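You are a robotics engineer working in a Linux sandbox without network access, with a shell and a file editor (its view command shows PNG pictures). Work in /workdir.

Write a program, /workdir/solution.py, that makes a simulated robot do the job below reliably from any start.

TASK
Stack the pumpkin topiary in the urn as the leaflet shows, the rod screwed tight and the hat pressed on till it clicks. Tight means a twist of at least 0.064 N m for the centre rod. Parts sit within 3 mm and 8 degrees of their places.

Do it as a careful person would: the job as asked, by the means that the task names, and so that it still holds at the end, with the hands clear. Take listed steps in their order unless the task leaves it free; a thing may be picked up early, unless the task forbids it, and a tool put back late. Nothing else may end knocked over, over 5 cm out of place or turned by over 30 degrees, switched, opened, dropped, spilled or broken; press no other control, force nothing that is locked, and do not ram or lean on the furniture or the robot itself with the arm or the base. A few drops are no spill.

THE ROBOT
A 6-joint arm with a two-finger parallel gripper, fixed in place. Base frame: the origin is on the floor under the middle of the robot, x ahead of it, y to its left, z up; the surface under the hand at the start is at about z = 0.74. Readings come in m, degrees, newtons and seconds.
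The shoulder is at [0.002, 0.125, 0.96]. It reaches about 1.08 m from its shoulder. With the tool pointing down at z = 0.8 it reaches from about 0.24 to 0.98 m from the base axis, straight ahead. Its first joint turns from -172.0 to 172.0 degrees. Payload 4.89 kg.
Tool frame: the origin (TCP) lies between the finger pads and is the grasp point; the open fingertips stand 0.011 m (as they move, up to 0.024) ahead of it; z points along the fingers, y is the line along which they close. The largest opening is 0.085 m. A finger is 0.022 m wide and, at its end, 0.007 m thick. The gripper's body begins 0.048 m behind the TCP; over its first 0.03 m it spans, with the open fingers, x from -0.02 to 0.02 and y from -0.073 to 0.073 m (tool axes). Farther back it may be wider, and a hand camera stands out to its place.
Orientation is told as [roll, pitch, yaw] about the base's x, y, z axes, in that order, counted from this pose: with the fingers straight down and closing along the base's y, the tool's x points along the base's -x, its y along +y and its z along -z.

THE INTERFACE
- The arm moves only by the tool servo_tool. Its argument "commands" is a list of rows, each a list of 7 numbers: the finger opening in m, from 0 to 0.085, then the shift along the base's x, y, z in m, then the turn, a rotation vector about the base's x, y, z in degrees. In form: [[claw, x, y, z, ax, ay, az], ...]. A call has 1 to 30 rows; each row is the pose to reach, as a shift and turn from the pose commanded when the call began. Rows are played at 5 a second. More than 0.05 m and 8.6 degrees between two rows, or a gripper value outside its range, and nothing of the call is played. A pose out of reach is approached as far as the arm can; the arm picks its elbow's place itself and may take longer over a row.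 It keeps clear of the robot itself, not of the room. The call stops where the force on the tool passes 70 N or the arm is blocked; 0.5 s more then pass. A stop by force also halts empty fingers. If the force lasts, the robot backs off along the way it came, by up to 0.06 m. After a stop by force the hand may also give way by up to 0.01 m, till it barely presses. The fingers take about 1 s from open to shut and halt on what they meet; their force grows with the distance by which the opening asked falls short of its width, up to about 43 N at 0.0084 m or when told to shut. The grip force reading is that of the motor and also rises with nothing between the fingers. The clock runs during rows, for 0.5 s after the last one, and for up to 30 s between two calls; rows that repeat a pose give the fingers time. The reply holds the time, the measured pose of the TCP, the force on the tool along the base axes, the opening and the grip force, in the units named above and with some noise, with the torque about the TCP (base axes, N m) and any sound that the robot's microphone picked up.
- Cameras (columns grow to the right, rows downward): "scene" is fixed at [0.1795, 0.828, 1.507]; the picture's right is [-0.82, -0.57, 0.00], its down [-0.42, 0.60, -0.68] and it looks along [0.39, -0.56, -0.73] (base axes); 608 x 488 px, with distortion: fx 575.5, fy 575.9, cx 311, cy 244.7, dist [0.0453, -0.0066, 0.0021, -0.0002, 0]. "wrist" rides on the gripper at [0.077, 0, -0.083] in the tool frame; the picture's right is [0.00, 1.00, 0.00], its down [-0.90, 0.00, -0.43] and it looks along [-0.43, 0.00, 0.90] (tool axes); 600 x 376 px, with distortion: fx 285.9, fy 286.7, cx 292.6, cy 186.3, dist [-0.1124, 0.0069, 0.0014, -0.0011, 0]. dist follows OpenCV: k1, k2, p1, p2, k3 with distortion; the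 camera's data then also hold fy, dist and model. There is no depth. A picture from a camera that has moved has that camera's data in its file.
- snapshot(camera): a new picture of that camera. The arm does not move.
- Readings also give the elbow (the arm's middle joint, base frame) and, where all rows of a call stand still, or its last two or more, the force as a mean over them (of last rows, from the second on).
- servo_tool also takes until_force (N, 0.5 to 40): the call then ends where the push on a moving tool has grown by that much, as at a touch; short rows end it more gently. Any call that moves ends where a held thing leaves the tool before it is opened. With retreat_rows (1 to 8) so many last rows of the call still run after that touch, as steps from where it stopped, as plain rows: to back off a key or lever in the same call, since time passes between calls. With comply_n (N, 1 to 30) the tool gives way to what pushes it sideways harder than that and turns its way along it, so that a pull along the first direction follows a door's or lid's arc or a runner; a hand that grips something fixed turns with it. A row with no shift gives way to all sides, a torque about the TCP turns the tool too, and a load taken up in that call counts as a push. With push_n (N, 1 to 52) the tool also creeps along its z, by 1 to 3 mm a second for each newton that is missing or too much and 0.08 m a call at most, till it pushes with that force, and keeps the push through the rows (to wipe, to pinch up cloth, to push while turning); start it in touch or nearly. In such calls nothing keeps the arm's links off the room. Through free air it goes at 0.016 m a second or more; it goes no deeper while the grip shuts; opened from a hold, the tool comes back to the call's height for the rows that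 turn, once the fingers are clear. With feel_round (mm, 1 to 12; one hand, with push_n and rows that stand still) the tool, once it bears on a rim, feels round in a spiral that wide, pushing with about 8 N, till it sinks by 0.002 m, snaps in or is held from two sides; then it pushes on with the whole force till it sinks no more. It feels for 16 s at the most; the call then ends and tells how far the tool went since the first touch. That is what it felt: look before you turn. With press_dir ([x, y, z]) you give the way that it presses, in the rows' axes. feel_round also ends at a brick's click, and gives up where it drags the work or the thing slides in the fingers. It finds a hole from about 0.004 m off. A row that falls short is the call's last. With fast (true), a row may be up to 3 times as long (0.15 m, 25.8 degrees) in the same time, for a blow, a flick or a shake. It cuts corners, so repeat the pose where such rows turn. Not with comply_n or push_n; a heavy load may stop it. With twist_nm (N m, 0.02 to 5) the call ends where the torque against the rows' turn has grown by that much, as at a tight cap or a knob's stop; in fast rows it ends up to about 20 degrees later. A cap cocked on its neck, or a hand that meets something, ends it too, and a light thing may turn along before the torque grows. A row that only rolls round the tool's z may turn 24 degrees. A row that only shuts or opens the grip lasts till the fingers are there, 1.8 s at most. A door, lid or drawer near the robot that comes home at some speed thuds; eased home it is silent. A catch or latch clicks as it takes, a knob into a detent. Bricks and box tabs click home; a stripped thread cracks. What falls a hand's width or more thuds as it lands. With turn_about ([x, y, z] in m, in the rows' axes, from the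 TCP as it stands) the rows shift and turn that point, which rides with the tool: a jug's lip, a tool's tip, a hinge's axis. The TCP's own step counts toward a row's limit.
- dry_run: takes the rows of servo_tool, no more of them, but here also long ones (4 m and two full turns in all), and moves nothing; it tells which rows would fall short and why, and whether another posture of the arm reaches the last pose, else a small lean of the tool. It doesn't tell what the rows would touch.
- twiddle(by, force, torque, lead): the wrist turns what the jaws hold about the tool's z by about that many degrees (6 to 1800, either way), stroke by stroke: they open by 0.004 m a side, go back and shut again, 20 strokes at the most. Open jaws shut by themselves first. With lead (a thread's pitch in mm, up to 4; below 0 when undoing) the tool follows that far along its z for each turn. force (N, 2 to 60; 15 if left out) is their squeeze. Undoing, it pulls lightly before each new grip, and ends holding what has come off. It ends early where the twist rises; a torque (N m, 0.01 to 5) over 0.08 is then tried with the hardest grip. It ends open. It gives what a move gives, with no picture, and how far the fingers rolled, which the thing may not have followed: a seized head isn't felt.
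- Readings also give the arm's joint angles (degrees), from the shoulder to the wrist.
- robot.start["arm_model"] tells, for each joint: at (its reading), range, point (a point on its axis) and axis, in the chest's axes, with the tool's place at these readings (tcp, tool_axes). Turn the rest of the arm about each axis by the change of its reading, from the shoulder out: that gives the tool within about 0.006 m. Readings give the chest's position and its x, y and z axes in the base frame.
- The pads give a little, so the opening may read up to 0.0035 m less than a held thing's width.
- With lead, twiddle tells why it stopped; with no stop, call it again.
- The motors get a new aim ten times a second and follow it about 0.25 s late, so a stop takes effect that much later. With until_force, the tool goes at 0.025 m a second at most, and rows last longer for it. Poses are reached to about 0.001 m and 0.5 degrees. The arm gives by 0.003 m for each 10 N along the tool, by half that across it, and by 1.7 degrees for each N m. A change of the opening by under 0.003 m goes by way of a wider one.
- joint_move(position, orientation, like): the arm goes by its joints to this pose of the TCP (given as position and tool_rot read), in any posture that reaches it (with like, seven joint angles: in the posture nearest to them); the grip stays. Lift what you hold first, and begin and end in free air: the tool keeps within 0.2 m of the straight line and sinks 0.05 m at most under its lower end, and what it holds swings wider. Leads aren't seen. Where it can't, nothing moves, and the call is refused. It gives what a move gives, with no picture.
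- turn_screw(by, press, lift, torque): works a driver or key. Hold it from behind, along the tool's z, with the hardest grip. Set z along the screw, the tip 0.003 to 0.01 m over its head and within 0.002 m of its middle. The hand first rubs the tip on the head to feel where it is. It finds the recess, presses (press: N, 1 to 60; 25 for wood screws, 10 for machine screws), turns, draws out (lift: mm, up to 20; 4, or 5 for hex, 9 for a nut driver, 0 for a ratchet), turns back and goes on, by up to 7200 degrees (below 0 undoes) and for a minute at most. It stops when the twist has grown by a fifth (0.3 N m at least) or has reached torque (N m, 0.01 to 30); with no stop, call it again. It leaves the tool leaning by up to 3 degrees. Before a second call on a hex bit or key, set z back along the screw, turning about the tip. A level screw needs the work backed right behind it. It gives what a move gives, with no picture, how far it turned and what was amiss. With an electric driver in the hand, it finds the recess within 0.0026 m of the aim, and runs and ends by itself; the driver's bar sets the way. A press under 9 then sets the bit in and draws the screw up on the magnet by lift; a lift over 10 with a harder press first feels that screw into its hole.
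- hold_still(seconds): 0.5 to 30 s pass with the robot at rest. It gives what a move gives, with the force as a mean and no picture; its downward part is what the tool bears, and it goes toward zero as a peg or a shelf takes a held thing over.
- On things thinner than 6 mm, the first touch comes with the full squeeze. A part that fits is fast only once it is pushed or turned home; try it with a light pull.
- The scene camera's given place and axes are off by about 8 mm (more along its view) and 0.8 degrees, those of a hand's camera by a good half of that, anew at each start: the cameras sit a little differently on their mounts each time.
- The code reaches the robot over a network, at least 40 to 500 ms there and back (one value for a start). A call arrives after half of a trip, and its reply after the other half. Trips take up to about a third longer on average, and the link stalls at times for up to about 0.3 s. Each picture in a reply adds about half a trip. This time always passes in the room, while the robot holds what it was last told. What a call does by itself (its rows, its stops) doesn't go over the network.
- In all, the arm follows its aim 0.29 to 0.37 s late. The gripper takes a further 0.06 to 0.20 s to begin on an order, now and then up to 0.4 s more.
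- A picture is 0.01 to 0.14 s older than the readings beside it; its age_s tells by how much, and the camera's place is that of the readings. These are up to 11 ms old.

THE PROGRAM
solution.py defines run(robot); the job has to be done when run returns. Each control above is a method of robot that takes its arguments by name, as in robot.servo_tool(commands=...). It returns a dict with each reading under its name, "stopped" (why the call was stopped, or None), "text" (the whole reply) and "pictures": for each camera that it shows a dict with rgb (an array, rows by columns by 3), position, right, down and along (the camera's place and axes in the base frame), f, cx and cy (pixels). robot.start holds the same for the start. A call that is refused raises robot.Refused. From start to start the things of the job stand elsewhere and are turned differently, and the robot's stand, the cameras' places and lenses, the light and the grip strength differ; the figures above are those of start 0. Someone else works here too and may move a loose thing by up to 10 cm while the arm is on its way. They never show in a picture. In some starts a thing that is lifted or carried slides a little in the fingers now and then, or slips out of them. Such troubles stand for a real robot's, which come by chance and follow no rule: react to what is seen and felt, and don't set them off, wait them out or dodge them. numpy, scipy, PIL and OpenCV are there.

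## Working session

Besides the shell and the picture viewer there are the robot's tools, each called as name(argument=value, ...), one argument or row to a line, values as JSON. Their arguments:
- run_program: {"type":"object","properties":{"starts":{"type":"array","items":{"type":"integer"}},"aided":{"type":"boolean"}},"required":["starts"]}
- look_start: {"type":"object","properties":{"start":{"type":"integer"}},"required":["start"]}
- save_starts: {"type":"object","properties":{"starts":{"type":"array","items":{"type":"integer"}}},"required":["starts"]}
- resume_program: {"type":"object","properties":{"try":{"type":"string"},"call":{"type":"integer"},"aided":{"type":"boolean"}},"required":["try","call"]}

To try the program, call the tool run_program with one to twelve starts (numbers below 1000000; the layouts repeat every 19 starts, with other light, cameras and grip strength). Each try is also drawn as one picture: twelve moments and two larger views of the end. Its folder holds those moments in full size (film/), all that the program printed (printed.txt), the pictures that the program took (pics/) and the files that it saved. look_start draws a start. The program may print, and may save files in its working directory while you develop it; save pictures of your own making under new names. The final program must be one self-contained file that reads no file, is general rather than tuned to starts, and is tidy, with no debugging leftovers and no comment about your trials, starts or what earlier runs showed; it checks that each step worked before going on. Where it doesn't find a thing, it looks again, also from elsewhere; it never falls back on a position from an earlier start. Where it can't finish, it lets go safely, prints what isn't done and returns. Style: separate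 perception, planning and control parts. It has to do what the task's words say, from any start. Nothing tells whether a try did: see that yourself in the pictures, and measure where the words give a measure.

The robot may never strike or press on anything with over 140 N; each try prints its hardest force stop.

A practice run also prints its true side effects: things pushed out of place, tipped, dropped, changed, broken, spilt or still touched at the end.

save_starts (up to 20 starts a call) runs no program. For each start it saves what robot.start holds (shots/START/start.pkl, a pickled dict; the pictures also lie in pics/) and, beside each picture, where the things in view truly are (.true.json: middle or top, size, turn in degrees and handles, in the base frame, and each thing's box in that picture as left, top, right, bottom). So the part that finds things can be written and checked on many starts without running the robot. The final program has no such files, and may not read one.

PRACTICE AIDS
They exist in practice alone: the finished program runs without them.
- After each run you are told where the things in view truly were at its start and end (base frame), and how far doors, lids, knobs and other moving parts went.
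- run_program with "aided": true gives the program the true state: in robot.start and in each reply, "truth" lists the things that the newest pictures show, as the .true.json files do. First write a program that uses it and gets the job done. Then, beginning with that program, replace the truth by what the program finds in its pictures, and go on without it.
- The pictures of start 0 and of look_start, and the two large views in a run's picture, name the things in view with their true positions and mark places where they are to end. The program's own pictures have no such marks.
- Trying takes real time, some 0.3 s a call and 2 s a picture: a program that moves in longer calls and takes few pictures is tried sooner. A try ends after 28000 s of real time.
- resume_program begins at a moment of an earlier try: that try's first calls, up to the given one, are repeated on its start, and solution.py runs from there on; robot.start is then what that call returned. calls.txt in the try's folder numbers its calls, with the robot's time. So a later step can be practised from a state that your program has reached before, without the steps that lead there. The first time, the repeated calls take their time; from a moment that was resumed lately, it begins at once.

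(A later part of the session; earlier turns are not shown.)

```bash
cd /workdir; python3 -c "
import json,numpy as np,pickle
for s in range(19):
    th={}
    for c in ('scene','wrist'):
        for t in json.load(open(f'shots/{s}/pics/000_{c}.true.json'))['things']:
            if 'foot_top_z' not in t: print('   ',t); continue
            th[(t['name'],tuple(t['centre']))]=t
    print(s,' | '.join(f\"{k[0].split()[0][:3]} {k[1][0]:.3f} {k[1][1]:.3f} {t['foot_top_z'][0]:.3f}\"+(f\" yaw {t['yaw']}\" if 'tray' in k[0] else '') for k,t in th.items()))
    d=pickle.load(open(f'shots/{s}/start.pkl','rb'))
    w=d['pictures']['wrist'];sc=d['pictures']['scene']
    print('      ',w['cx'],w['cy'],w['dist'],(w['position']-d['position']).round(4),sc['f'],sc['dist'],set((t['name'],tuple(t['size'])) for t in th.values()) if s==18 else '')
"
```

```text
0 gra 0.598 0.268 0.740 | lar 0.387 0.292 0.740 | lea 0.535 0.598 0.740 | med 0.559 0.110 0.744 | lea 0.616 0.473 0.744 | sma 0.661 0.119 0.744 | cen 0.635 0.415 0.746 | wit 0.401 0.508 0.740 | tri 0.580 0.450 0.740 yaw -90.0
       292.6 186.3 [-0.1124  0.0069  0.0014 -0.0011  0.    ] [-0.0768  0.0001  0.0841] 575.5 [ 0.0453 -0.0066  0.0021 -0.0002  0.    ] 
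1 gra 0.249 -0.553 0.740 | lar 0.122 -0.604 0.744 | lea 0.315 -0.724 0.740 | med -0.076 -0.597 0.740 | lea 0.434 -0.661 0.744 | sma 0.132 -0.722 0.744 | cen 0.415 -0.735 0.746 | wit 0.222 -0.786 0.740 | pum 0.070 -0.680 0.740 yaw -180.0
       292.6 186.3 [-0.1124  0.0069  0.0014 -0.0011  0.    ] [-0.0766  0.0001  0.0841] 567.2 [ 0.0453 -0.0066  0.0021 -0.0002  0.    ] 
2 gra 0.221 -0.591 0.740 | lar 0.010 -0.422 0.740 | lea 0.508 -0.541 0.740 | med 0.154 -0.755 0.740 | lea 0.268 -0.736 0.740 | sma -0.121 -0.510 0.740 | cen 0.365 -0.685 0.746 | wit 0.397 -0.609 0.744 | tri 0.400 -0.630 0.740 yaw -180.0
       292.6 186.3 [-0.1124  0.0069  0.0014 -0.0011  0.    ] [-0.0774  0.      0.0841] 533.1 [ 0.0453 -0.0066  0.0021 -0.0002  0.    ] 
3 gra 0.308 -0.552 0.740 | lar 0.125 -0.824 0.740 | lea 0.328 -0.812 0.740 | med 0.108 -0.435 0.740 | lea 0.285 -0.667 0.740 | sma 0.250 -0.809 0.740 | cen 0.456 -0.729 0.746 | wit 0.477 -0.630 0.744
       292.6 186.3 [-0.1124  0.0069  0.0014 -0.0011  0.    ] [-0.0771 -0.0005  0.084 ] 545.3 [ 0.0453 -0.0066  0.0021 -0.0002  0.    ] 
    {'name': 'orange t-shirt', 'centre': [0.604, 0.497, 0.776], 'corners': [[0.574, 0.381, 0.746], [0.659, 0.416, 0.751], [0.641, 0.608, 0.745], [0.559, 0.581, 0.753]], 'top_z': 0.865, 'own_corners': [[0.659, 0.44, 0.742], [0.601, 0.484, 0.742], [0.635, 0.596, 0.741], [0.583, 0.4, 0.741]], 'lies_open': 0.2, 'neck': [0.554, 0.564, 0.745], 'box': [256, 51, 341, 154]}
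    {'name': 'orange t-shirt', 'centre': [0.604, 0.497, 0.776], 'corners': [[0.574, 0.381, 0.746], [0.659, 0.416, 0.751], [0.641, 0.608, 0.745], [0.559, 0.581, 0.753]], 'top_z': 0.865, 'own_corners': [[0.659, 0.44, 0.742], [0.601, 0.484, 0.742], [0.635, 0.596, 0.741], [0.583, 0.4, 0.741]], 'lies_open': 0.2, 'neck': [0.554, 0.564, 0.745], 'box': [326, 122, 485, 256]}
4 gra 0.807 0.121 0.740 | lar 1.050 0.027 0.740 | lea 0.642 0.010 0.740 | med 0.979 -0.034 0.744 | lea 0.700 -0.045 0.740 | sma 0.808 -0.135 0.740 | cen 0.721 0.247 0.746 | wit 0.602 0.249 0.744 | tri 0.658 0.233 0.740 yaw -45.0
       292.6 186.3 [-0.1124  0.0069  0.0014 -0.0011  0.    ] [-0.0764  0.      0.0844] 597.9 [ 0.0453 -0.0066  0.0021 -0.0002  0.    ] 
5 gra 0.352 -0.608 0.740 | lar 0.326 -0.435 0.740 | lea 0.550 -0.764 0.740 | med 0.209 -0.583 0.744 | lea 0.437 -0.505 0.740 | sma 0.165 -0.704 0.744 | cen 0.530 -0.672 0.746 | wit 0.415 -0.756 0.740
       292.6 186.3 [-0.1124  0.0069  0.0014 -0.0011  0.    ] [-0.0766  0.      0.0842] 583.5 [ 0.0453 -0.0066  0.0021 -0.0002  0.    ] 
6 gra 0.660 0.241 0.740 | lar 0.770 -0.005 0.740 | lea 0.550 0.240 0.740 | med 0.760 0.133 0.740 | lea 0.544 0.516 0.740 | sma 0.549 0.164 0.740 | cen 0.690 0.374 0.746 | wit 0.692 0.448 0.744
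       292.6 186.3 [-0.1124  0.0069  0.0014 -0.0011  0.    ] [-0.0772  0.      0.084 ] 628.9 [ 0.0453 -0.0066  0.0021 -0.0002  0.    ] 
    {'name': 'purple t-shirt', 'centre': [0.732, -0.005, 0.776], 'corners': [[0.627, -0.057, 0.745], [0.704, -0.096, 0.753], [0.835, 0.056, 0.746], [0.75, 0.092, 0.751]], 'top_z': 0.865, 'own_corners': [[0.732, 0.075, 0.742], [0.743, 0.002, 0.742], [0.64, -0.052, 0.741], [0.815, 0.05, 0.741]], 'lies_open': 0.19, 'neck': [0.719, -0.087, 0.745]}
    {'name': 'purple t-shirt', 'centre': [0.732, -0.005, 0.776], 'corners': [[0.627, -0.057, 0.745], [0.704, -0.096, 0.753], [0.835, 0.056, 0.746], [0.75, 0.092, 0.751]], 'top_z': 0.865, 'own_corners': [[0.732, 0.075, 0.742], [0.743, 0.002, 0.742], [0.64, -0.052, 0.741], [0.815, 0.05, 0.741]], 'lies_open': 0.19, 'neck': [0.719, -0.087, 0.745], 'box': [36, 161, 179, 293]}
7 gra 0.687 0.415 0.740 | lar 0.679 0.228 0.743 | lea 0.545 0.482 0.740 | med 0.402 0.379 0.740 | lea 0.472 0.754 0.740 | sma 0.517 0.327 0.740 | cen 0.635 0.565 0.746 | wit 0.635 0.632 0.744 | pum 0.597 0.205 0.740 yaw -100.0 | top 0.875 0.410 0.740 | tri 0.580 0.600 0.740 yaw -90.0
       292.6 186.3 [-0.1124  0.0069  0.0014 -0.0011  0.    ] [-0.0773 -0.0002  0.0839] 615.9 [ 0.0453 -0.0066  0.0021 -0.0002  0.    ] 
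    {'name': 'purple t-shirt', 'centre': [0.732, -0.055, 0.776], 'corners': [[0.627, -0.106, 0.745], [0.704, -0.146, 0.753], [0.835, 0.006, 0.746], [0.75, 0.042, 0.751]], 'top_z': 0.865, 'own_corners': [[0.732, 0.025, 0.742], [0.743, -0.047, 0.742], [0.64, -0.102, 0.741], [0.815, 0.0, 0.741]], 'lies_open': 0.19, 'neck': [0.719, -0.137, 0.745], 'box': [451, 106, 526, 193]}
    {'name': 'purple t-shirt', 'centre': [0.732, -0.055, 0.776], 'corners': [[0.627, -0.106, 0.745], [0.704, -0.146, 0.753], [0.835, 0.006, 0.746], [0.75, 0.042, 0.751]], 'top_z': 0.865, 'own_corners': [[0.732, 0.025, 0.742], [0.743, -0.047, 0.742], [0.64, -0.102, 0.741], [0.815, 0.0, 0.741]], 'lies_open': 0.19, 'neck': [0.719, -0.137, 0.745], 'box': [163, 147, 275, 256]}
8 gra 0.568 0.349 0.740 | lar 0.700 0.298 0.740 | lea 0.453 0.360 0.740 | med 0.630 0.151 0.744 | lea 0.400 0.496 0.740 | sma 0.401 0.177 0.740 | cen 0.635 0.515 0.746 | wit 0.697 0.392 0.740 | pum 0.580 0.170 0.740 yaw -90.0
       292.6 186.3 [-0.1124  0.0069  0.0014 -0.0011  0.    ] [-0.0771  0.0002  0.0843] 454.5 [ 0.0453 -0.0066  0.0021 -0.0002  0.    ] 
9 gra 0.380 -0.617 0.740 | lar 0.286 -0.450 0.740 | lea 0.381 -0.466 0.740 | med 0.326 -0.763 0.740 | lea 0.567 -0.632 0.744 | sma 0.149 -0.501 0.740 | cen 0.521 -0.680 0.746 | wit 0.467 -0.775 0.740
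       292.6 186.3 [-0.1124  0.0069  0.0014 -0.0011  0.    ] [-0.077   0.      0.0837] 507.0 [ 0.0453 -0.0066  0.0021 -0.0002  0.    ] 
10 gra 0.561 0.272 0.740 | lar 0.713 0.157 0.740 | lea 0.544 0.411 0.744 | med 0.559 0.076 0.744 | lea 0.702 0.314 0.740 | sma 0.412 0.247 0.740 | cen 0.635 0.415 0.746 | wit 0.478 0.598 0.740 | tri 0.580 0.450 0.740 yaw -90.0
       292.6 186.3 [-0.1124  0.0069  0.0014 -0.0011  0.    ] [-0.0767  0.0001  0.0833] 656.4 [ 0.0453 -0.0066  0.0021 -0.0002  0.    ] 
11 gra 0.269 -0.675 0.740 | lar 0.276 -0.791 0.740 | lea 0.390 -0.502 0.740 | med 0.089 -0.730 0.744 | lea 0.600 -0.637 0.740 | sma 0.105 -0.617 0.744 | cen 0.415 -0.735 0.746 | wit 0.511 -0.819 0.740
       292.6 186.3 [-0.1124  0.0069  0.0014 -0.0011  0.    ] [-0.077   0.0003  0.0839] 563.3 [ 0.0453 -0.0066  0.0021 -0.0002  0.    ] 
    {'name': 'purple t-shirt', 'centre': [-0.055, -0.782, 0.776], 'corners': [[-0.107, -0.677, 0.745], [-0.146, -0.754, 0.753], [0.006, -0.885, 0.746], [0.042, -0.8, 0.751]], 'top_z': 0.865, 'own_corners': [[0.025, -0.782, 0.742], [-0.048, -0.793, 0.742], [-0.102, -0.69, 0.741], [0.0, -0.865, 0.741]], 'lies_open': 0.19, 'neck': [-0.137, -0.769, 0.745], 'box': [415, 72, 528, 164]}
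    {'name': 'purple t-shirt', 'centre': [-0.055, -0.782, 0.776], 'corners': [[-0.107, -0.677, 0.745], [-0.146, -0.754, 0.753], [0.006, -0.885, 0.746], [0.042, -0.8, 0.751]], 'top_z': 0.865, 'own_corners': [[0.025, -0.782, 0.742], [-0.048, -0.793, 0.742], [-0.102, -0.69, 0.741], [0.0, -0.865, 0.741]], 'lies_open': 0.19, 'neck': [-0.137, -0.769, 0.745], 'box': [79, -5, 214, 132]}
12 gra 0.355 -0.569 0.740 | lar 0.227 -0.773 0.740 | lea 0.320 -0.761 0.740 | med 0.125 -0.552 0.744 | lea 0.591 -0.619 0.744 | sma 0.234 -0.548 0.744 | cen 0.515 -0.685 0.746 | wit 0.442 -0.760 0.740 | pum 0.176 -0.629 0.740 yaw 180.0
       292.6 186.3 [-0.1124  0.0069  0.0014 -0.0011  0.    ] [-0.0771 -0.0001  0.084 ] 536.1 [ 0.0453 -0.0066  0.0021 -0.0002  0.    ] 
13 gra 0.360 -0.660 0.740 | lar 0.286 -0.553 0.740 | lea 0.609 -0.666 0.744 | med 0.193 -0.552 0.740 | lea 0.384 -0.517 0.740 | sma 0.321 -0.769 0.740 | cen 0.549 -0.727 0.746 | wit 0.438 -0.779 0.740
       292.6 186.3 [-0.1124  0.0069  0.0014 -0.0011  0.    ] [-0.0766  0.0003  0.0837] 656.4 [ 0.0453 -0.0066  0.0021 -0.0002  0.    ] 
14 gra 0.349 -0.701 0.740 | lar 0.180 -0.710 0.744 | lea 0.629 -0.541 0.740 | med 0.122 -0.610 0.744 | lea 0.519 -0.487 0.740 | sma 0.327 -0.509 0.740 | cen 0.515 -0.735 0.746 | wit 0.601 -0.629 0.744 | pum 0.170 -0.680 0.740 yaw 180.0
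       292.6 186.3 [-0.1124  0.0069  0.0014 -0.0011  0.    ] [-0.0764 -0.0002  0.0841] 530.0 [ 0.0453 -0.0066  0.0021 -0.0002  0.    ] 
15 gra 0.582 0.342 0.740 | lar 0.463 0.281 0.740 | lea 0.460 0.705 0.740 | med 0.643 0.143 0.744 | lea 0.461 0.383 0.740 | sma 0.692 0.394 0.740 | cen 0.637 0.510 0.746 | wit 0.517 0.577 0.744 | pum 0.577 0.141 0.740 yaw -93.0 | tri 0.580 0.541 0.740 yaw -86.0
       292.6 186.3 [-0.1124  0.0069  0.0014 -0.0011  0.    ] [-0.0765 -0.0002  0.0845] 561.5 [ 0.0453 -0.0066  0.0021 -0.0002  0.    ] 
16 gra 0.315 -0.605 0.740 | lar 0.352 -0.766 0.740 | lea 0.489 -0.831 0.740 | med 0.058 -0.516 0.740 | lea 0.504 -0.549 0.740 | sma 0.251 -0.789 0.740 | cen 0.465 -0.735 0.746 | wit 0.629 -0.670 0.740 | pum 0.114 -0.690 0.740 yaw 175.0
       292.6 186.3 [-0.1124  0.0069  0.0014 -0.0011  0.    ] [-0.0769  0.0005  0.0838] 567.7 [ 0.0453 -0.0066  0.0021 -0.0002  0.    ] 
    {'name': 'orange t-shirt', 'centre': [-0.075, 0.828, 0.776], 'corners': [[-0.014, 0.725, 0.746], [0.022, 0.81, 0.751], [-0.127, 0.933, 0.745], [-0.166, 0.856, 0.753]], 'top_z': 0.865, 'own_corners': [[0.005, 0.828, 0.742], [-0.068, 0.817, 0.742], [-0.122, 0.92, 0.741], [-0.02, 0.745, 0.741]], 'lies_open': 0.2, 'neck': [-0.157, 0.841, 0.745], 'box': [195, 54, 268, 150]}
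    {'name': 'orange t-shirt', 'centre': [-0.075, 0.828, 0.776], 'corners': [[-0.014, 0.725, 0.746], [0.022, 0.81, 0.751], [-0.127, 0.933, 0.745], [-0.166, 0.856, 0.753]], 'top_z': 0.865, 'own_corners': [[0.005, 0.828, 0.742], [-0.068, 0.817, 0.742], [-0.122, 0.92, 0.741], [-0.02, 0.745, 0.741]], 'lies_open': 0.2, 'neck': [-0.157, 0.841, 0.745], 'box': [402, -57, 584, 107]}
17 gra 0.356 0.562 0.740 | lar 0.570 0.692 0.744 | lea 0.005 0.615 0.740 | med 0.498 0.653 0.744 | lea 0.356 0.766 0.740 | sma 0.447 0.818 0.740 | cen 0.185 0.735 0.746 | wit 0.204 0.650 0.744 | tri 0.150 0.680 0.740 yaw 0.0
       292.6 186.3 [-0.1124  0.0069  0.0014 -0.0011  0.    ] [-0.0767  0.      0.0838] 656.4 [ 0.0453 -0.0066  0.0021 -0.0002  0.    ] 
18 gra 0.373 -0.520 0.740 | lar 0.410 -0.708 0.740 | lea 0.486 -0.436 0.740 | med 0.205 -0.446 0.740 | lea 0.316 -0.703 0.740 | sma 0.133 -0.627 0.744 | cen 0.515 -0.685 0.746 | wit 0.513 -0.582 0.744
       292.6 186.3 [-0.1124  0.0069  0.0014 -0.0011  0.    ] [-0.077  -0.0002  0.0839] 656.4 [ 0.0453 -0.0066  0.0021 -0.0002  0.    ] {('centre rod', (0.012, 0.012, 0.136)), ('medium bored pumpkin', (0.049, 0.049, 0.035)), ('large bored pumpkin', (0.057, 0.057, 0.04)), ('small bored pumpkin', (0.041, 0.041, 0.03)), ('witch hat', (0.056, 0.056, 0.056)), ('granite urn', (0.11, 0.11, 0.082)), ('leaf collar', (0.047, 0.047, 0.009))}
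```

```bash
cd /workdir; cat > lib0.py <<'EOF'
import numpy as np, pickle, cv2, time
from scipy.spatial.transform import Rotation as Rot
R0=np.diag([-1.,1,-1])
def tool_R(r): return Rot.from_euler('xyz',r['tool_rot'],degrees=True).as_matrix()@R0
def orient(yaw,tilt=0.):
    return Rot.from_euler('z',yaw,degrees=True).as_matrix()@Rot.from_euler('y',tilt,degrees=True).as_matrix()@R0
class Arm:
    def __init__(s,robot):
        s.r=robot; s.last=robot.start; s.p=np.array(s.last['position']); s.R=tool_R(s.last); s.claw=min(.085,s.last['grip_width']); s.log=[]
    def sync(s):
        s.p=np.array(s.last['position']); s.R=tool_R(s.last)
    def note(s,tag,r):
        s.last=r
        print(tag,'|',r['text'].replace('\n','; ').split('; joint angles')[0], '| STOP',r['stopped'], '|', [l for l in r['text'].split('\n') if l.split(':')[0] not in('time_s','position','tool_rot','force','wrist_torque','grip_width','finger_force','joint angles','elbow','chest position','chest axes')], list(r.get('pictures',{})))
        return r
    def move(s,p=None,R=None,claw=None,step=.04,hold=1,tag='move',**kw):
        p=s.p if p is None else np.array(p,float); R=s.R if R is None else R
        if claw is not None: s.claw=claw
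        d=p-s.p; w=Rot.from_matrix(R@s.R.T).as_rotvec(degrees=True)
        n=max(1,int(np.ceil(max(np.linalg.norm(d)/step,np.linalg.norm(w)/8))))
        assert n+hold<=30
        rows=[[s.claw,*(d*k/n),*(w*k/n)] for k in range(1,n+1)]
        rows+=[rows[-1]]*hold
        r=s.r.servo_tool(commands=[[float(x) for x in q] for q in rows],**kw)
        s.note(tag,r)
        if r['stopped']: s.sync()
        else: s.p=p;s.R=R
        print('     err',((np.array(r['position'])-p)*1000).round(1),Rot.from_matrix(tool_R(r)@R.T).as_rotvec(degrees=True).round(2))
        return r
    def snap(s,name,cam='wrist'):
        r=s.r.snapshot(camera=cam)
        s.log.append((name,r)); pickle.dump(s.log,open('log.pkl','wb'))
        return r
EOF
cat > exp1.py <<'EOF'
def run(robot):
    a=Arm(robot)
    T={}
    for t in robot.start['truth'] if isinstance(robot.start['truth'],list) else []:
        print(t); T.setdefault(t['name'],t)
    urn=np.array([.598,.268,.81]); rod=np.array([.635,.415,.76]); lar=np.array([.387,.292,.76]); hat=np.array([.401,.508,.76]); col=np.array([.535,.598,.745])
    def look(name,c,yaw,tilt,dist):
        R=orient(yaw,tilt)
        cam=np.array([.077,0,-.083]); al=np.array([-.43,0,.9])
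        p=c-R@(al*dist)-R@cam
        a.move(np.r_[a.p[:2],max(a.p[2],.95)],tag='up')
        a.move(np.r_[p[:2],max(p[2],.95)],R,tag='over')
        a.move(p,R,hold=2,tag=name); r=a.snap(name); print(r['text'], r.keys())
    look('urn',urn,0,0,.16)
    a.snap('s','scene')
    look('urn2',urn+[0,0,.02],0,-30,.16)
    a.snap('s','scene')
    look('lar',lar,0,0,.15)
    look('hat',hat,0,0,.18)
    look('col',col,0,0,.15)
    look('rod',rod,0,0,.28)
    a.move([.4,.5,1.0],orient(55,0)); a.snap('s','scene')
    a.move([.4,.5,1.0],orient(55,0),claw=0,hold=8); a.snap('s','scene'); a.snap('closed')
EOF
cat lib0.py exp1.py > solution.py
```

```text
(no output)
```

run_program(
  starts=[0],
  aided=true,
)

```text
start 0: the program ran to its end; ended at 48 s after 31 calls; force stops 0; side effects: none; picture: runs/002_start0/film.png
truly, at the start (base frame, m): granite urn middle [0.598, 0.268, 0.781], turned 44.0 degrees; large bored pumpkin middle [0.387, 0.292, 0.76], turned 104.0 degrees; leaf collar middle [0.535, 0.598, 0.744], turned -42.0 degrees; medium bored pumpkin middle [0.559, 0.11, 0.761], turned -59.0 degrees; leaf collar middle [0.616, 0.473, 0.748], turned 74.0 degrees; small bored pumpkin middle [0.661, 0.119, 0.759], turned 178.0 degrees; centre rod middle [0.635, 0.415, 0.814], turned -90.0 degrees; witch hat middle [0.401, 0.508, 0.768], turned 54.0 degrees; trimming tray middle [0.58, 0.45, 0.752], turned -90.0 degrees
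truly, at the end (base frame, m): granite urn middle [0.598, 0.268, 0.781], turned 44.0 degrees; large bored pumpkin middle [0.387, 0.292, 0.76], turned 104.0 degrees; leaf collar middle [0.535, 0.598, 0.744], turned -42.0 degrees; medium bored pumpkin middle [0.559, 0.11, 0.761], turned -59.0 degrees; leaf collar middle [0.616, 0.473, 0.748], turned 74.0 degrees; centre rod middle [0.635, 0.415, 0.814], turned -90.0 degrees; witch hat middle [0.401, 0.508, 0.768], turned 54.0 degrees; trimming tray middle [0.58, 0.45, 0.752], turned -90.0 degrees; orange t-shirt middle [0.728, 0.675, 0.776], its own corners (two of the hem, then the upper outer ends) [[0.728, 0.595, 0.742], [0.717, 0.668, 0.742], [0.82, 0.722, 0.741], [0.645, 0.62, 0.741]], the middle of its top edge [0.741, 0.757, 0.745], 20% lying open
9] [-0.2 -0.1 -0. ]
over | time_s: 30.9; position: [0.547, 0.5983, 0.9497]; tool_rot: [-0.3, -0.1, 0.0]; force: [0.0, -0.5, -0.5]; wrist_torque: [-0.03, 0.01, 0.01]; grip_width: 0.0853; finger_force: 0.1 | STOP None | ["joints allow a turn about the tool's z of: [130.0, -210.0]"] []
     err [-0.5  0.3 -0.3] [-0.3 -0.1 -0. ]
col | time_s: 33.1; position: [0.547, 0.5973, 0.7972]; tool_rot: [-0.3, -0.1, 0.0]; force: [-0.2, -0.4, -0.2]; mean force: [0.36, 0.1, -0.32]; wrist_torque: [0.0, 0.0, -0.03]; grip_width: 0.0853; finger_force: 0.1 | STOP None | ['mean force: [0.36, 0.1, -0.32]', "joints allow a turn about the tool's z of: [130.0, -210.0]"] []
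     err [-0.5 -0.7  0.2] [-0.3 -0.1 -0. ]
taken dict_keys(['stopped', 'text', 'taken', 'truth', 'pictures'])
up | time_s: 35.7; position: [0.5475, 0.5977, 0.9503]; tool_rot: [-0.3, -0.1, 0.0]; force: [0.0, -0.3, 1.2]; wrist_torque: [-0.01, -0.01, 0.04]; grip_width: 0.0853; finger_force: 0.0 | STOP None | ["joints allow a turn about the tool's z of: [130.0, -210.0]"] []
     err [ 0.  -0.3  0.3] [-0.3 -0.1 -0. ]
over | time_s: 37.9; position: [0.5922, 0.4149, 0.9507]; tool_rot: [0.0, -0.1, 0.1]; force: [0.6, 0.6, 0.0]; wrist_torque: [0.02, -0.02, -0.03]; grip_width: 0.0853; finger_force: 0.2 | STOP None | ["joints allow a turn about the tool's z of: [140.0, -200.0]"] []
     err [ 0.6 -0.1  0.7] [ 0.  -0.1  0.1]
rod | time_s: 39.5; position: [0.5914, 0.4141, 0.9286]; tool_rot: [0.0, -0.1, 0.1]; force: [0.0, 0.1, 0.3]; mean force: [0.1, -0.17, -0.35]; wrist_torque: [0.0, 0.04, 0.02]; grip_width: 0.0853; finger_force: 0.0 | STOP None | ['mean force: [0.1, -0.17, -0.35]', "joints allow a turn about the tool's z of: [140.0, -200.0]"] []
     err [-0.2 -0.9 -0.4] [ 0.  -0.1  0.1]
taken dict_keys(['stopped', 'text', 'taken', 'truth', 'pictures'])
move | time_s: 42.7; position: [0.3994, 0.4995, 1.0]; tool_rot: [-0.2, 0.3, 54.9]; force: [-0.1, 0.6, -0.1]; wrist_torque: [-0.01, -0.03, -0.01]; grip_width: 0.0853; finger_force: 0.1 | STOP None | ["joints allow a turn about the tool's z of: [180.0, -160.0]"] []
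     err [-0.6 -0.5  0. ] [-0.36  0.01 -0.1 ]
move | time_s: 47.1; position: [0.3996, 0.4994, 0.9999]; tool_rot: [-0.1, 0.3, 54.8]; force: [-0.7, 0.1, 0.5]; mean force: [0.15, 0.1, -0.03]; wrist_torque: [0.02, 0.0, -0.01]; grip_width: 0.0002; finger_force: 34.6 | STOP None | ['mean force: [0.15, 0.1, -0.03]', "joints allow a turn about the tool's z of: [180.0, -160.0]"] []
     err [-0.4 -0.6 -0.1] [-0.3   0.09 -0.2 ]
```

```bash
cd /workdir; ls runs/002_start0 runs/002_start0/pics; head -c 1500 runs/002_start0/calls.txt; cat > show.py <<'EOF'
import sys,pickle,cv2,numpy as np
def sheet(ims,out,cols=3,scale=1):
    h=max(i.shape[0] for i in ims);w=max(i.shape[1] for i in ims)
    ims=[np.pad(i,((0,h-i.shape[0]),(0,w-i.shape[1]),(0,0))) for i in ims]
    while len(ims)%cols: ims.append(ims[0]*0)
    S=np.vstack([np.hstack(ims[k:k+cols]) for k in range(0,len(ims),cols)])
    if scale!=1: S=cv2.resize(S,None,fx=scale,fy=scale,interpolation=cv2.INTER_CUBIC if scale>1 else cv2.INTER_AREA)
    cv2.imwrite(out,S)
if __name__=='__main__':
    L=pickle.load(open(sys.argv[1]+'/log.pkl','rb'))
    ims=[]
    for n,r in L:
        for c,p in r['pictures'].items():
            if len(sys.argv)>2 and c!=sys.argv[2]: continue
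            a=p['rgb'][:,:,::-1].copy(); cv2.putText(a,n,(5,20),0,.6,(0,0,255),2); ims.append(a)
    sheet(ims,'tmp/sheet.png')
EOF
python3 show.py runs/002_start0
```

```text
runs/002_start0:
calls.txt
film
film.png
log.pkl
pics
printed.txt
solution.py

runs/002_start0/pics:
000_scene.json
000_scene.png
000_wrist.json
000_wrist.png
005_wrist.json
005_wrist.png
006_scene.json
006_scene.png
011_wrist.json
011_wrist.png
012_scene.json
012_scene.png
017_wrist.json
017_wrist.png
022_wrist.json
022_wrist.png
027_wrist.json
027_wrist.png
032_wrist.json
032_wrist.png
034_scene.json
034_scene.png
036_scene.json
036_scene.png
037_wrist.json
037_wrist.png
1 1.3 s servo_tool
2 3.9 s servo_tool
3 5.7 s servo_tool
4 6.1 s snapshot
5 6.6 s snapshot
6 8.4 s servo_tool
7 10.4 s servo_tool
8 12.2 s servo_tool
9 12.6 s snapshot
10 13.1 s snapshot
11 14.9 s servo_tool
12 17.1 s servo_tool
13 19.4 s servo_tool
14 19.7 s snapshot
15 21.9 s servo_tool
16 24.3 s servo_tool
17 26.3 s servo_tool
18 26.7 s snapshot
19 28.7 s servo_tool
20 30.9 s servo_tool
21 33.1 s servo_tool
22 33.5 s snapshot
23 35.7 s servo_tool
24 37.9 s servo_tool
25 39.5 s servo_tool
26 39.9 s snapshot
27 42.7 s servo_tool
28 43.1 s snapshot
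29 47.1 s servo_tool
30 47.4 s snapshot
31 48.0 s snapshot
```

View /workdir/tmp/sheet.png

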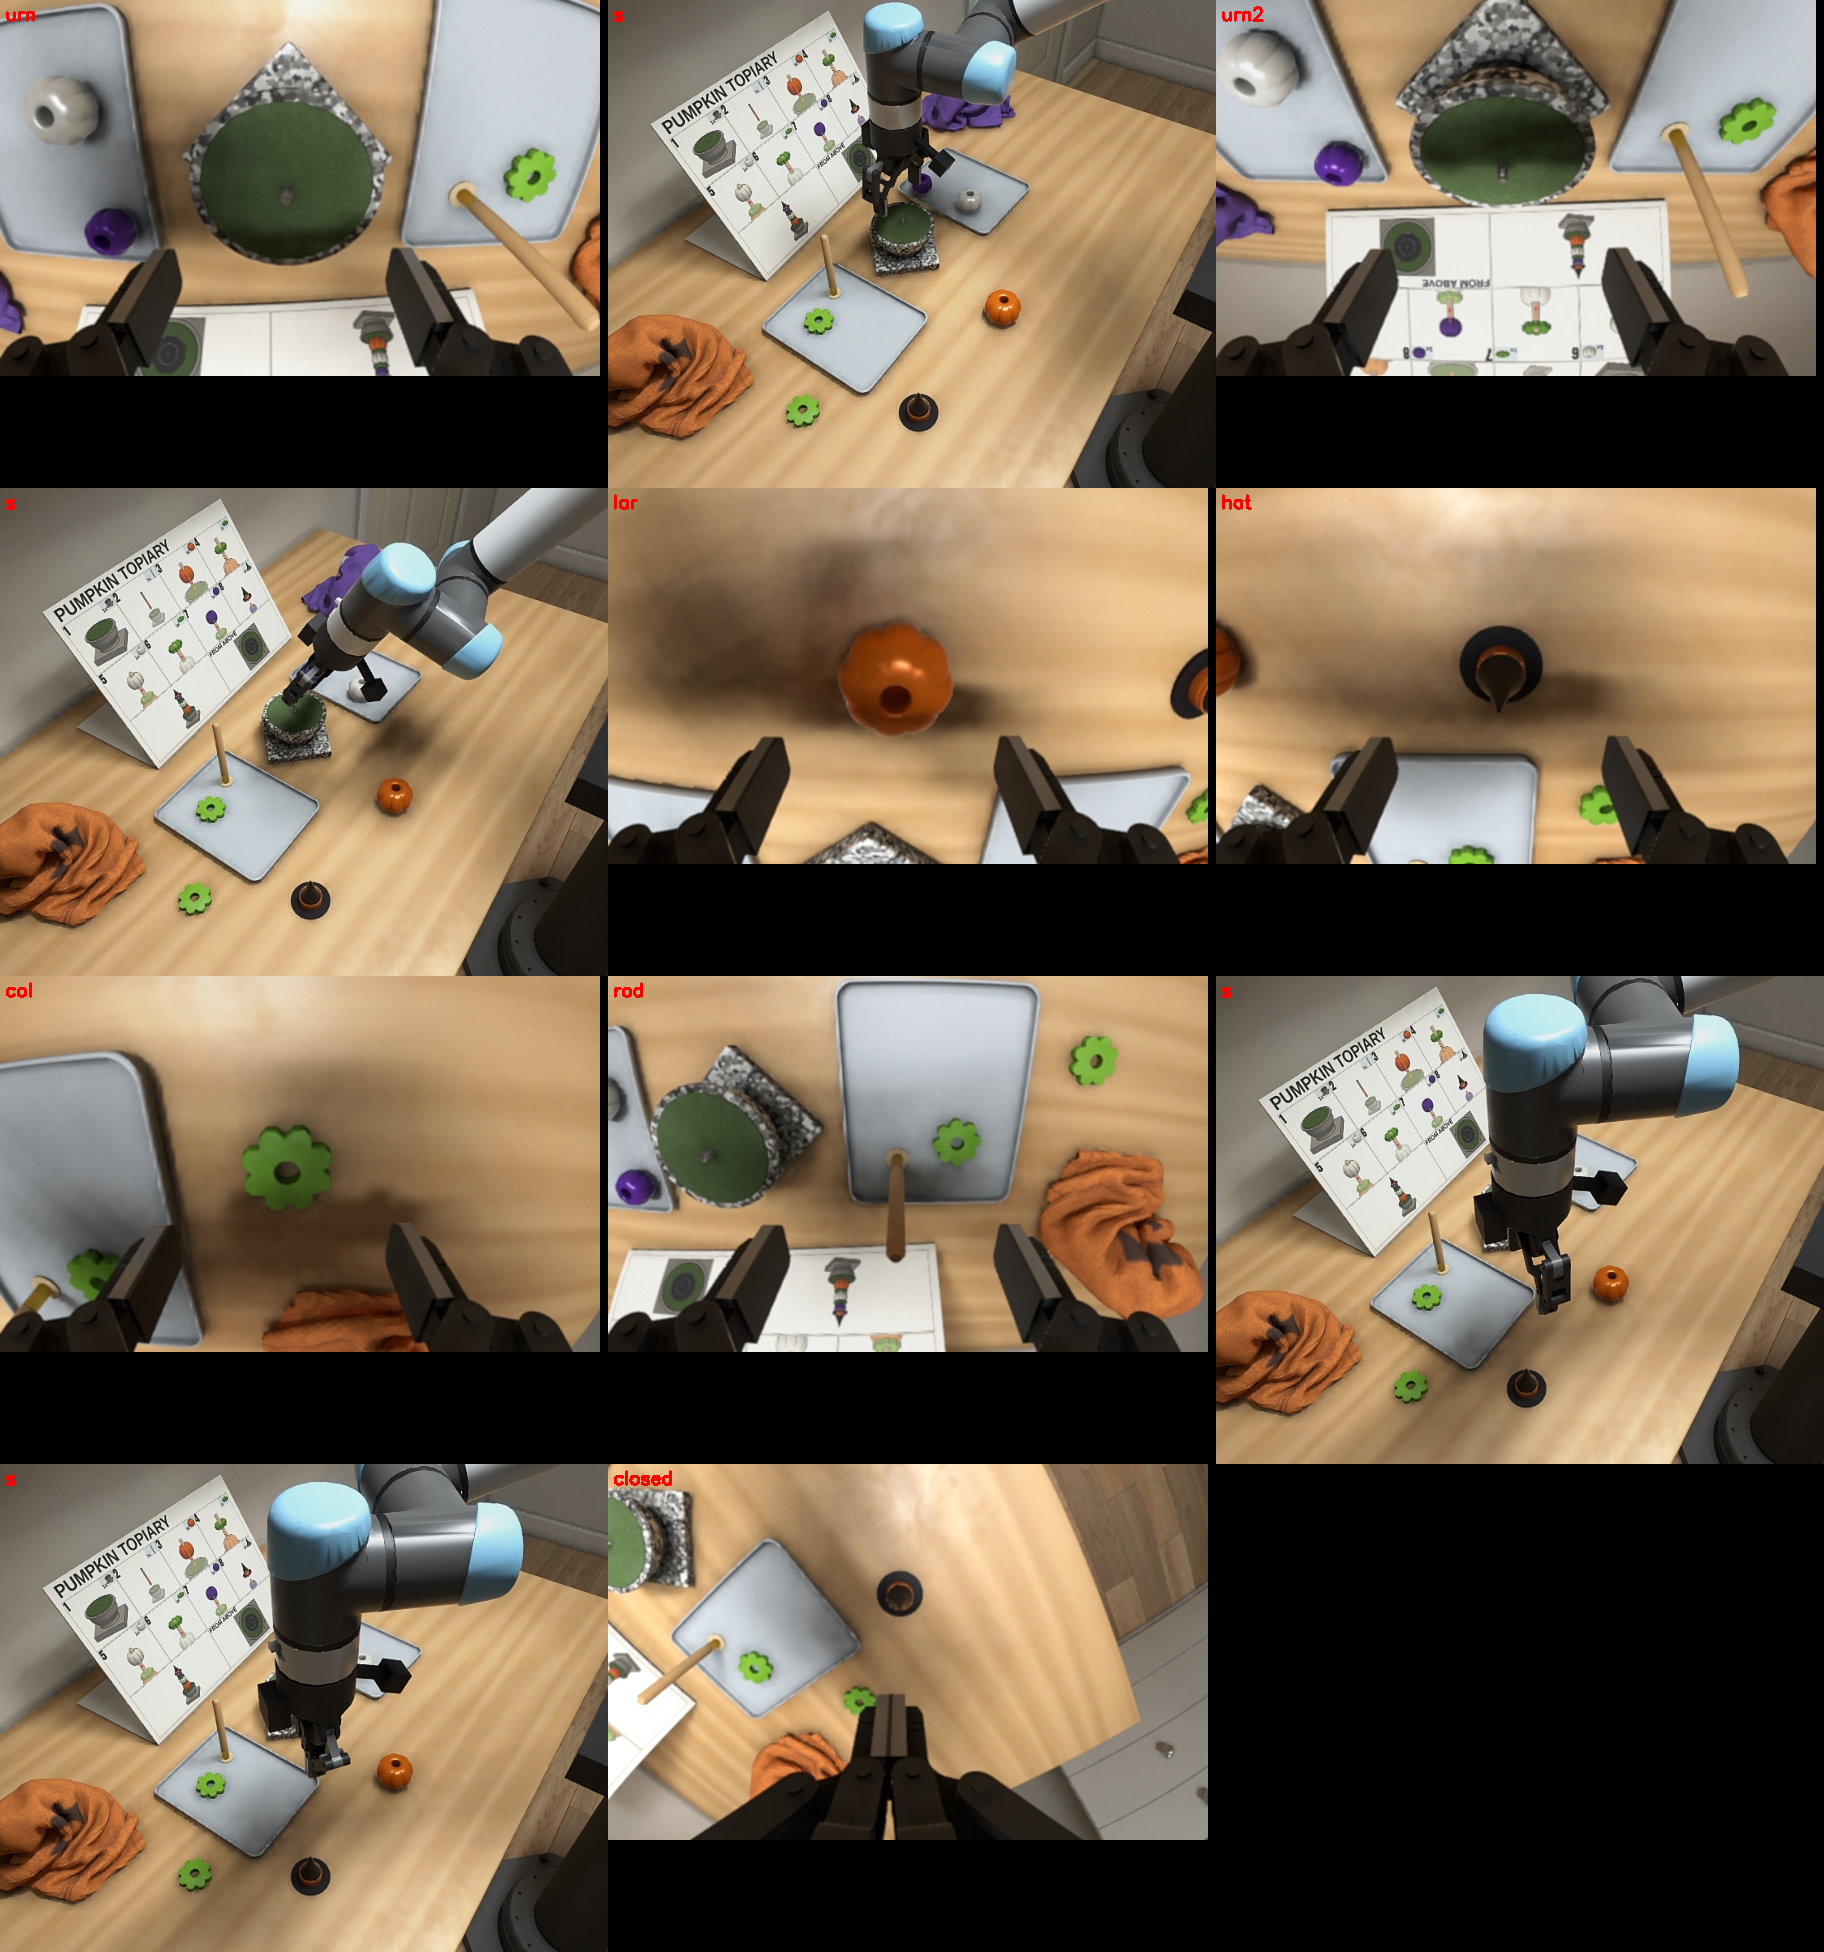

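```bash
cd /workdir; cat > exp2.py <<'EOF'
def run(robot):
    a=Arm(robot)
    sc=robot.start['pictures']['scene']
    c=sc['position']+sc['along']*0.42+sc['right']*0.0+sc['down']*0.08
    # tool y along the view, tool z along picture's down
    y=-sc['along']; z=sc['down']; x=np.cross(y,z)
    for nm,R in (('side',np.c_[x,y,z]),('front',np.c_[y,-x,z]),):
        u,_,vt=np.linalg.svd(R);R=u@vt
        a.move(c,R,hold=2)
        r=a.snap(nm,'scene'); a.log[-1][1]['pose']=(a.last['position'],a.last['tool_rot'])
        a.move(c,R,claw=0.05,hold=5)
        r=a.snap(nm,'scene'); a.log[-1][1]['pose']=(a.last['position'],a.last['tool_rot'])
        a.claw=.085
    a.snap('w')
EOF
cat lib0.py exp2.py > solution.py
```

```text
(no output)
```

run_program(
  starts=[0],
)

```text
start 0: the program ran to its end; ended at 15 s after 9 calls; force stops 0; side effects: none; picture: runs/003_start0/film.png
truly, at the start (base frame, m): granite urn middle [0.598, 0.268, 0.781], turned 44.0 degrees; large bored pumpkin middle [0.387, 0.292, 0.76], turned 104.0 degrees; leaf collar middle [0.535, 0.598, 0.744], turned -42.0 degrees; medium bored pumpkin middle [0.559, 0.11, 0.761], turned -59.0 degrees; leaf collar middle [0.616, 0.473, 0.748], turned 74.0 degrees; small bored pumpkin middle [0.661, 0.119, 0.759], turned 178.0 degrees; centre rod middle [0.635, 0.415, 0.814], turned -90.0 degrees; witch hat middle [0.401, 0.508, 0.768], turned 54.0 degrees; trimming tray middle [0.58, 0.45, 0.752], turned -90.0 degrees
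truly, at the end (base frame, m): large bored pumpkin middle [0.387, 0.292, 0.76], turned 104.0 degrees; leaf collar middle [0.535, 0.598, 0.744], turned -42.0 degrees; medium bored pumpkin middle [0.559, 0.11, 0.761], turned -59.0 degrees; leaf collar middle [0.616, 0.473, 0.748], turned 74.0 degrees; centre rod middle [0.635, 0.415, 0.814], turned -90.0 degrees; witch hat middle [0.401, 0.508, 0.768], turned 54.0 degrees
move | time_s: 3.1; position: [0.3096, 0.6411, 1.1457]; tool_rot: [47.1, -0.1, 34.7]; force: [-0.1, 1.0, 0.0]; mean force: [-0.08, 0.91, 0.61]; wrist_torque: [0.01, 0.02, 0.05]; grip_width: 0.0853; finger_force: 0.0 | STOP None | ['mean force: [-0.08, 0.91, 0.61]', "joints allow a turn about the tool's z of: [160.0, -180.0]"] []
     err [ 0.5 -0.   0.7] [ 0.07 -0.07 -0.05]
move | time_s: 6.4; position: [0.3096, 0.641, 1.1457]; tool_rot: [47.1, -0.1, 34.7]; force: [0.0, -0.5, 0.9]; mean force: [0.01, -0.07, 0.09]; wrist_torque: [0.02, 0.02, -0.02]; grip_width: 0.0502; finger_force: 0.0 | STOP None | ['mean force: [0.01, -0.07, 0.09]', "joints allow a turn about the tool's z of: [160.0, -180.0]"] []
     err [ 0.5 -0.1  0.7] [ 0.07 -0.07 -0.05]
move | time_s: 10.7; position: [0.3092, 0.6406, 1.1449]; tool_rot: [0.2, 47.0, -55.2]; force: [0.6, -0.2, -0.7]; mean force: [0.16, 0.29, 0.05]; wrist_torque: [0.03, 0.01, 0.01]; grip_width: 0.0853; finger_force: 0.1 | STOP None | ['mean force: [0.16, 0.29, 0.05]', "joints allow a turn about the tool's z of: [70.0, -270.0]"] []
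     err [ 0.1 -0.5 -0.1] [ 0.01 -0.16 -0.09]
move | time_s: 14.1; position: [0.3092, 0.6406, 1.1448]; tool_rot: [0.2, 47.0, -55.2]; force: [0.0, -0.5, 0.3]; mean force: [-0.17, -0.15, 0.05]; wrist_torque: [0.03, -0.02, 0.0]; grip_width: 0.0506; finger_force: 0.1 | STOP None | ['mean force: [-0.17, -0.15, 0.05]', "joints allow a turn about the tool's z of: [70.0, -270.0]"] []
     err [ 0.1 -0.5 -0.2] [ 0.01 -0.16 -0.09]
```

```bash
cd /workdir; cat > t.py <<'EOF'
import pickle,cv2,numpy as np
from lib0 import *
from show import sheet
L=pickle.load(open('runs/003_start0/log.pkl','rb'))
def proj(p,X):
    Rc=np.array([p['right'],p['down'],p['along']]); q=(np.atleast_2d(X)-p['position'])@Rc.T
    K=np.array([[p['f'],0,p['cx']],[0,p['fy'],p['cy']],[0,0,1]])
    return cv2.projectPoints(q,np.zeros(3),np.zeros(3),K,np.array(p['dist'],float))[0][:,0]
out=[]
for n,r in (L[1],L[3]):
    p=r['pictures']['scene']; pos,rot=r['pose']; R=tool_R({'tool_rot':rot})
    xs=np.arange(-.12,.12,.0004); zs=np.arange(-.2,.04,.0004)
    X,Z=np.meshgrid(xs,zs)
    P=np.stack([X,0*X,Z],-1) if n=='side' else np.stack([0*X,X,Z],-1)
    uv=proj(p,P.reshape(-1,3)@R.T+pos).reshape(*X.shape,2).astype(np.float32)
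    im=cv2.remap(p['rgb'][:,:,::-1],uv[...,0],uv[...,1],cv2.INTER_CUBIC)
    im=(255*(im/255.)**.5).astype(np.uint8)
    for k in range(0,600,50):
        cv2.line(im,(k,0),(k,600),(0,255,0),1) if k==300 else cv2.line(im,(k,0),(k,12),(0,0,255),1); cv2.putText(im,str(int(round(xs[k]*1000))),(k,24),0,.4,(0,0,255),1)
        cv2.line(im,(0,k),(600 if k==500 else 12,k),(0,255,0),1); cv2.putText(im,str(int(round(zs[k]*1000))),(14,k+4),0,.4,(0,0,255),1)
        for j in range(0,600,50): cv2.circle(im,(k,j),1,(0,0,255),-1)
    out.append(im)
sheet(out,'tmp/sheet.png',2)
EOF
python3 t.py
```

```text
(no output)
```

View /workdir/tmp/sheet.png

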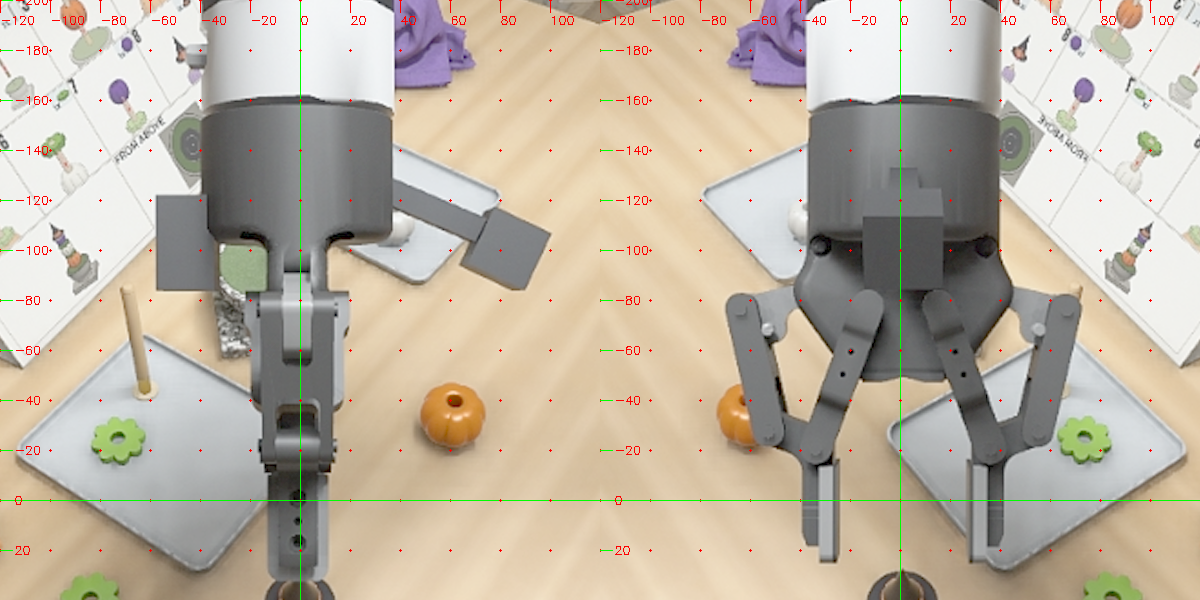

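```bash
cd /workdir; cat >> lib0.py <<'EOF'
    def fine(s,p,R=None,**kw):
        R=s.R if R is None else R
        s.move(p,R,hold=2,**kw)
        e=np.array(s.last['position'])-p; E=tool_R(s.last)@R.T
        return s.move(p-e,E.T@R,hold=2,tag='fine')
    def truth(s,name):
        r=s.snap(name)
        for t in r['truth']:
            if any(k in t['name'] for k in name.split()): print('   TRUTH',{k:v for k,v in t.items() if k not in('box',)})
        return r
EOF
cat > exp3.py <<'EOF'
def run(robot):
    a=Arm(robot)
    urn=np.array([.598,.268,.822]); rod=np.array([.635,.415,.882])
    a.move(rod+[0,0,.05],orient(0),claw=.04)
    a.fine(rod+[0,0,-.02]); a.truth('rod')
    a.move(claw=0,hold=4,tag='grip'); a.truth('rod')
    a.move(a.p+[0,0,.03],step=.01,tag='lift'); a.move(a.p+[0,0,.07])
    a.truth('rod')
    a.fine(urn+[0,0,.116+.006]); a.truth('rod'); a.snap('s','scene')
    a.move(a.p+[0,0,-.02],step=.002,until_force=3,tag='touch'); a.truth('rod')
    a.note('hold',robot.hold_still(seconds=1))
    for k in range(6):
        a.note('tw',robot.twiddle(by=360,force=15,torque=.075,lead=1.0)); a.truth('rod urn')
EOF
cat lib0.py exp3.py > solution.py
```

```text
(no output)
```

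run_program(
  starts=[0],
  aided=true,
)

```text
start 0: the program ran to its end; ended at 206 s after 28 calls; force stops 0; side effects: none; picture: runs/004_start0/film.png
truly, at the start (base frame, m): granite urn middle [0.598, 0.268, 0.781], turned 44.0 degrees; large bored pumpkin middle [0.387, 0.292, 0.76], turned 104.0 degrees; leaf collar middle [0.535, 0.598, 0.744], turned -42.0 degrees; medium bored pumpkin middle [0.559, 0.11, 0.761], turned -59.0 degrees; leaf collar middle [0.616, 0.473, 0.748], turned 74.0 degrees; small bored pumpkin middle [0.661, 0.119, 0.759], turned 178.0 degrees; centre rod middle [0.635, 0.415, 0.814], turned -90.0 degrees; witch hat middle [0.401, 0.508, 0.768], turned 54.0 degrees; trimming tray middle [0.58, 0.45, 0.752], turned -90.0 degrees
truly, at the end (base frame, m): granite urn middle [0.598, 0.268, 0.781], turned 43.0 degrees; large bored pumpkin middle [0.387, 0.292, 0.76], turned 104.0 degrees; leaf collar middle [0.535, 0.598, 0.744], turned -42.0 degrees; medium bored pumpkin middle [0.559, 0.11, 0.761], turned -59.0 degrees; leaf collar middle [0.616, 0.473, 0.748], turned 74.0 degrees; small bored pumpkin middle [0.661, 0.119, 0.759], turned 178.0 degrees; centre rod middle [0.598, 0.268, 0.879], turned -86.0 degrees; witch hat middle [0.401, 0.508, 0.768], turned 54.0 degrees; trimming tray middle [0.58, 0.45, 0.752], turned -90.0 degrees; topiary leaflet middle [0.854, 0.255, 0.873], turned -87.0 degrees; pumpkin tray middle [0.593, 0.073, 0.746], turned -93.0 degrees
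.012, 0.136], 'yaw': -90.0, 'tilt': 0, 'foot_top_z': [0.814, 0.951]}
tw | time_s: 113.6; position: [0.5984, 0.2684, 0.9344]; tool_rot: [0.2, 1.5, -0.2]; force: [-0.5, -0.8, 0.2]; mean force: [0.04, -0.16, 0.12]; wrist_torque: [-0.01, 0.01, -0.01]; grip_width: 0.0185; finger_force: 0.0 | STOP None | ['mean force: [0.04, -0.16, 0.12]', 'fingers rolled: 360.0', 'strokes: 4'] []
   TRUTH {'name': 'granite urn', 'centre': [0.598, 0.268, 0.781], 'size': [0.11, 0.11, 0.082], 'yaw': 44.0, 'tilt': 0, 'foot_top_z': [0.74, 0.822]}
   TRUTH {'name': 'centre rod', 'centre': [0.598, 0.268, 0.882], 'size': [0.012, 0.012, 0.136], 'yaw': -89.0, 'tilt': 0, 'foot_top_z': [0.813, 0.95]}
tw | time_s: 144.0; position: [0.5998, 0.2686, 0.934]; tool_rot: [-0.3, 1.9, -0.2]; force: [0.1, -0.8, -0.3]; mean force: [-0.06, 0.06, -0.07]; wrist_torque: [0.01, -0.03, 0.0]; grip_width: 0.0185; finger_force: 0.0 | STOP None | ['mean force: [-0.06, 0.06, -0.07]', 'fingers rolled: 360.0', 'strokes: 4'] []
   TRUTH {'name': 'granite urn', 'centre': [0.598, 0.268, 0.781], 'size': [0.11, 0.11, 0.082], 'yaw': 44.0, 'tilt': 0, 'foot_top_z': [0.74, 0.822]}
   TRUTH {'name': 'centre rod', 'centre': [0.598, 0.268, 0.881], 'size': [0.012, 0.012, 0.136], 'yaw': -87.0, 'tilt': 0, 'foot_top_z': [0.812, 0.949]}
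tw | time_s: 174.7; position: [0.5989, 0.2688, 0.9333]; tool_rot: [-0.7, 2.0, -0.2]; force: [0.5, 0.0, 0.6]; mean force: [0.09, -0.13, 0.11]; wrist_torque: [-0.02, -0.03, -0.04]; grip_width: 0.0185; finger_force: 0.1 | STOP None | ['mean force: [0.09, -0.13, 0.11]', 'fingers rolled: 360.0', 'strokes: 4'] []
   TRUTH {'name': 'granite urn', 'centre': [0.598, 0.268, 0.781], 'size': [0.11, 0.11, 0.082], 'yaw': 43.0, 'tilt': 0, 'foot_top_z': [0.74, 0.822]}
   TRUTH {'name': 'centre rod', 'centre': [0.598, 0.268, 0.88], 'size': [0.012, 0.012, 0.136], 'yaw': -86.0, 'tilt': 0, 'foot_top_z': [0.812, 0.948]}
tw | time_s: 205.6; position: [0.5989, 0.2689, 0.9331]; tool_rot: [-1.1, 2.4, -0.4]; force: [0.9, 0.4, -0.1]; mean force: [0.01, -0.09, -0.02]; wrist_torque: [0.02, 0.02, -0.03]; grip_width: 0.0185; finger_force: 0.0 | STOP None | ['mean force: [0.01, -0.09, -0.02]', 'fingers rolled: 360.0', 'strokes: 4'] []
   TRUTH {'name': 'granite urn', 'centre': [0.598, 0.268, 0.781], 'size': [0.11, 0.11, 0.082], 'yaw': 43.0, 'tilt': 0, 'foot_top_z': [0.74, 0.822]}
   TRUTH {'name': 'centre rod', 'centre': [0.598, 0.268, 0.879], 'size': [0.012, 0.012, 0.136], 'yaw': -86.0, 'tilt': 0, 'foot_top_z': [0.811, 0.947]}
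```

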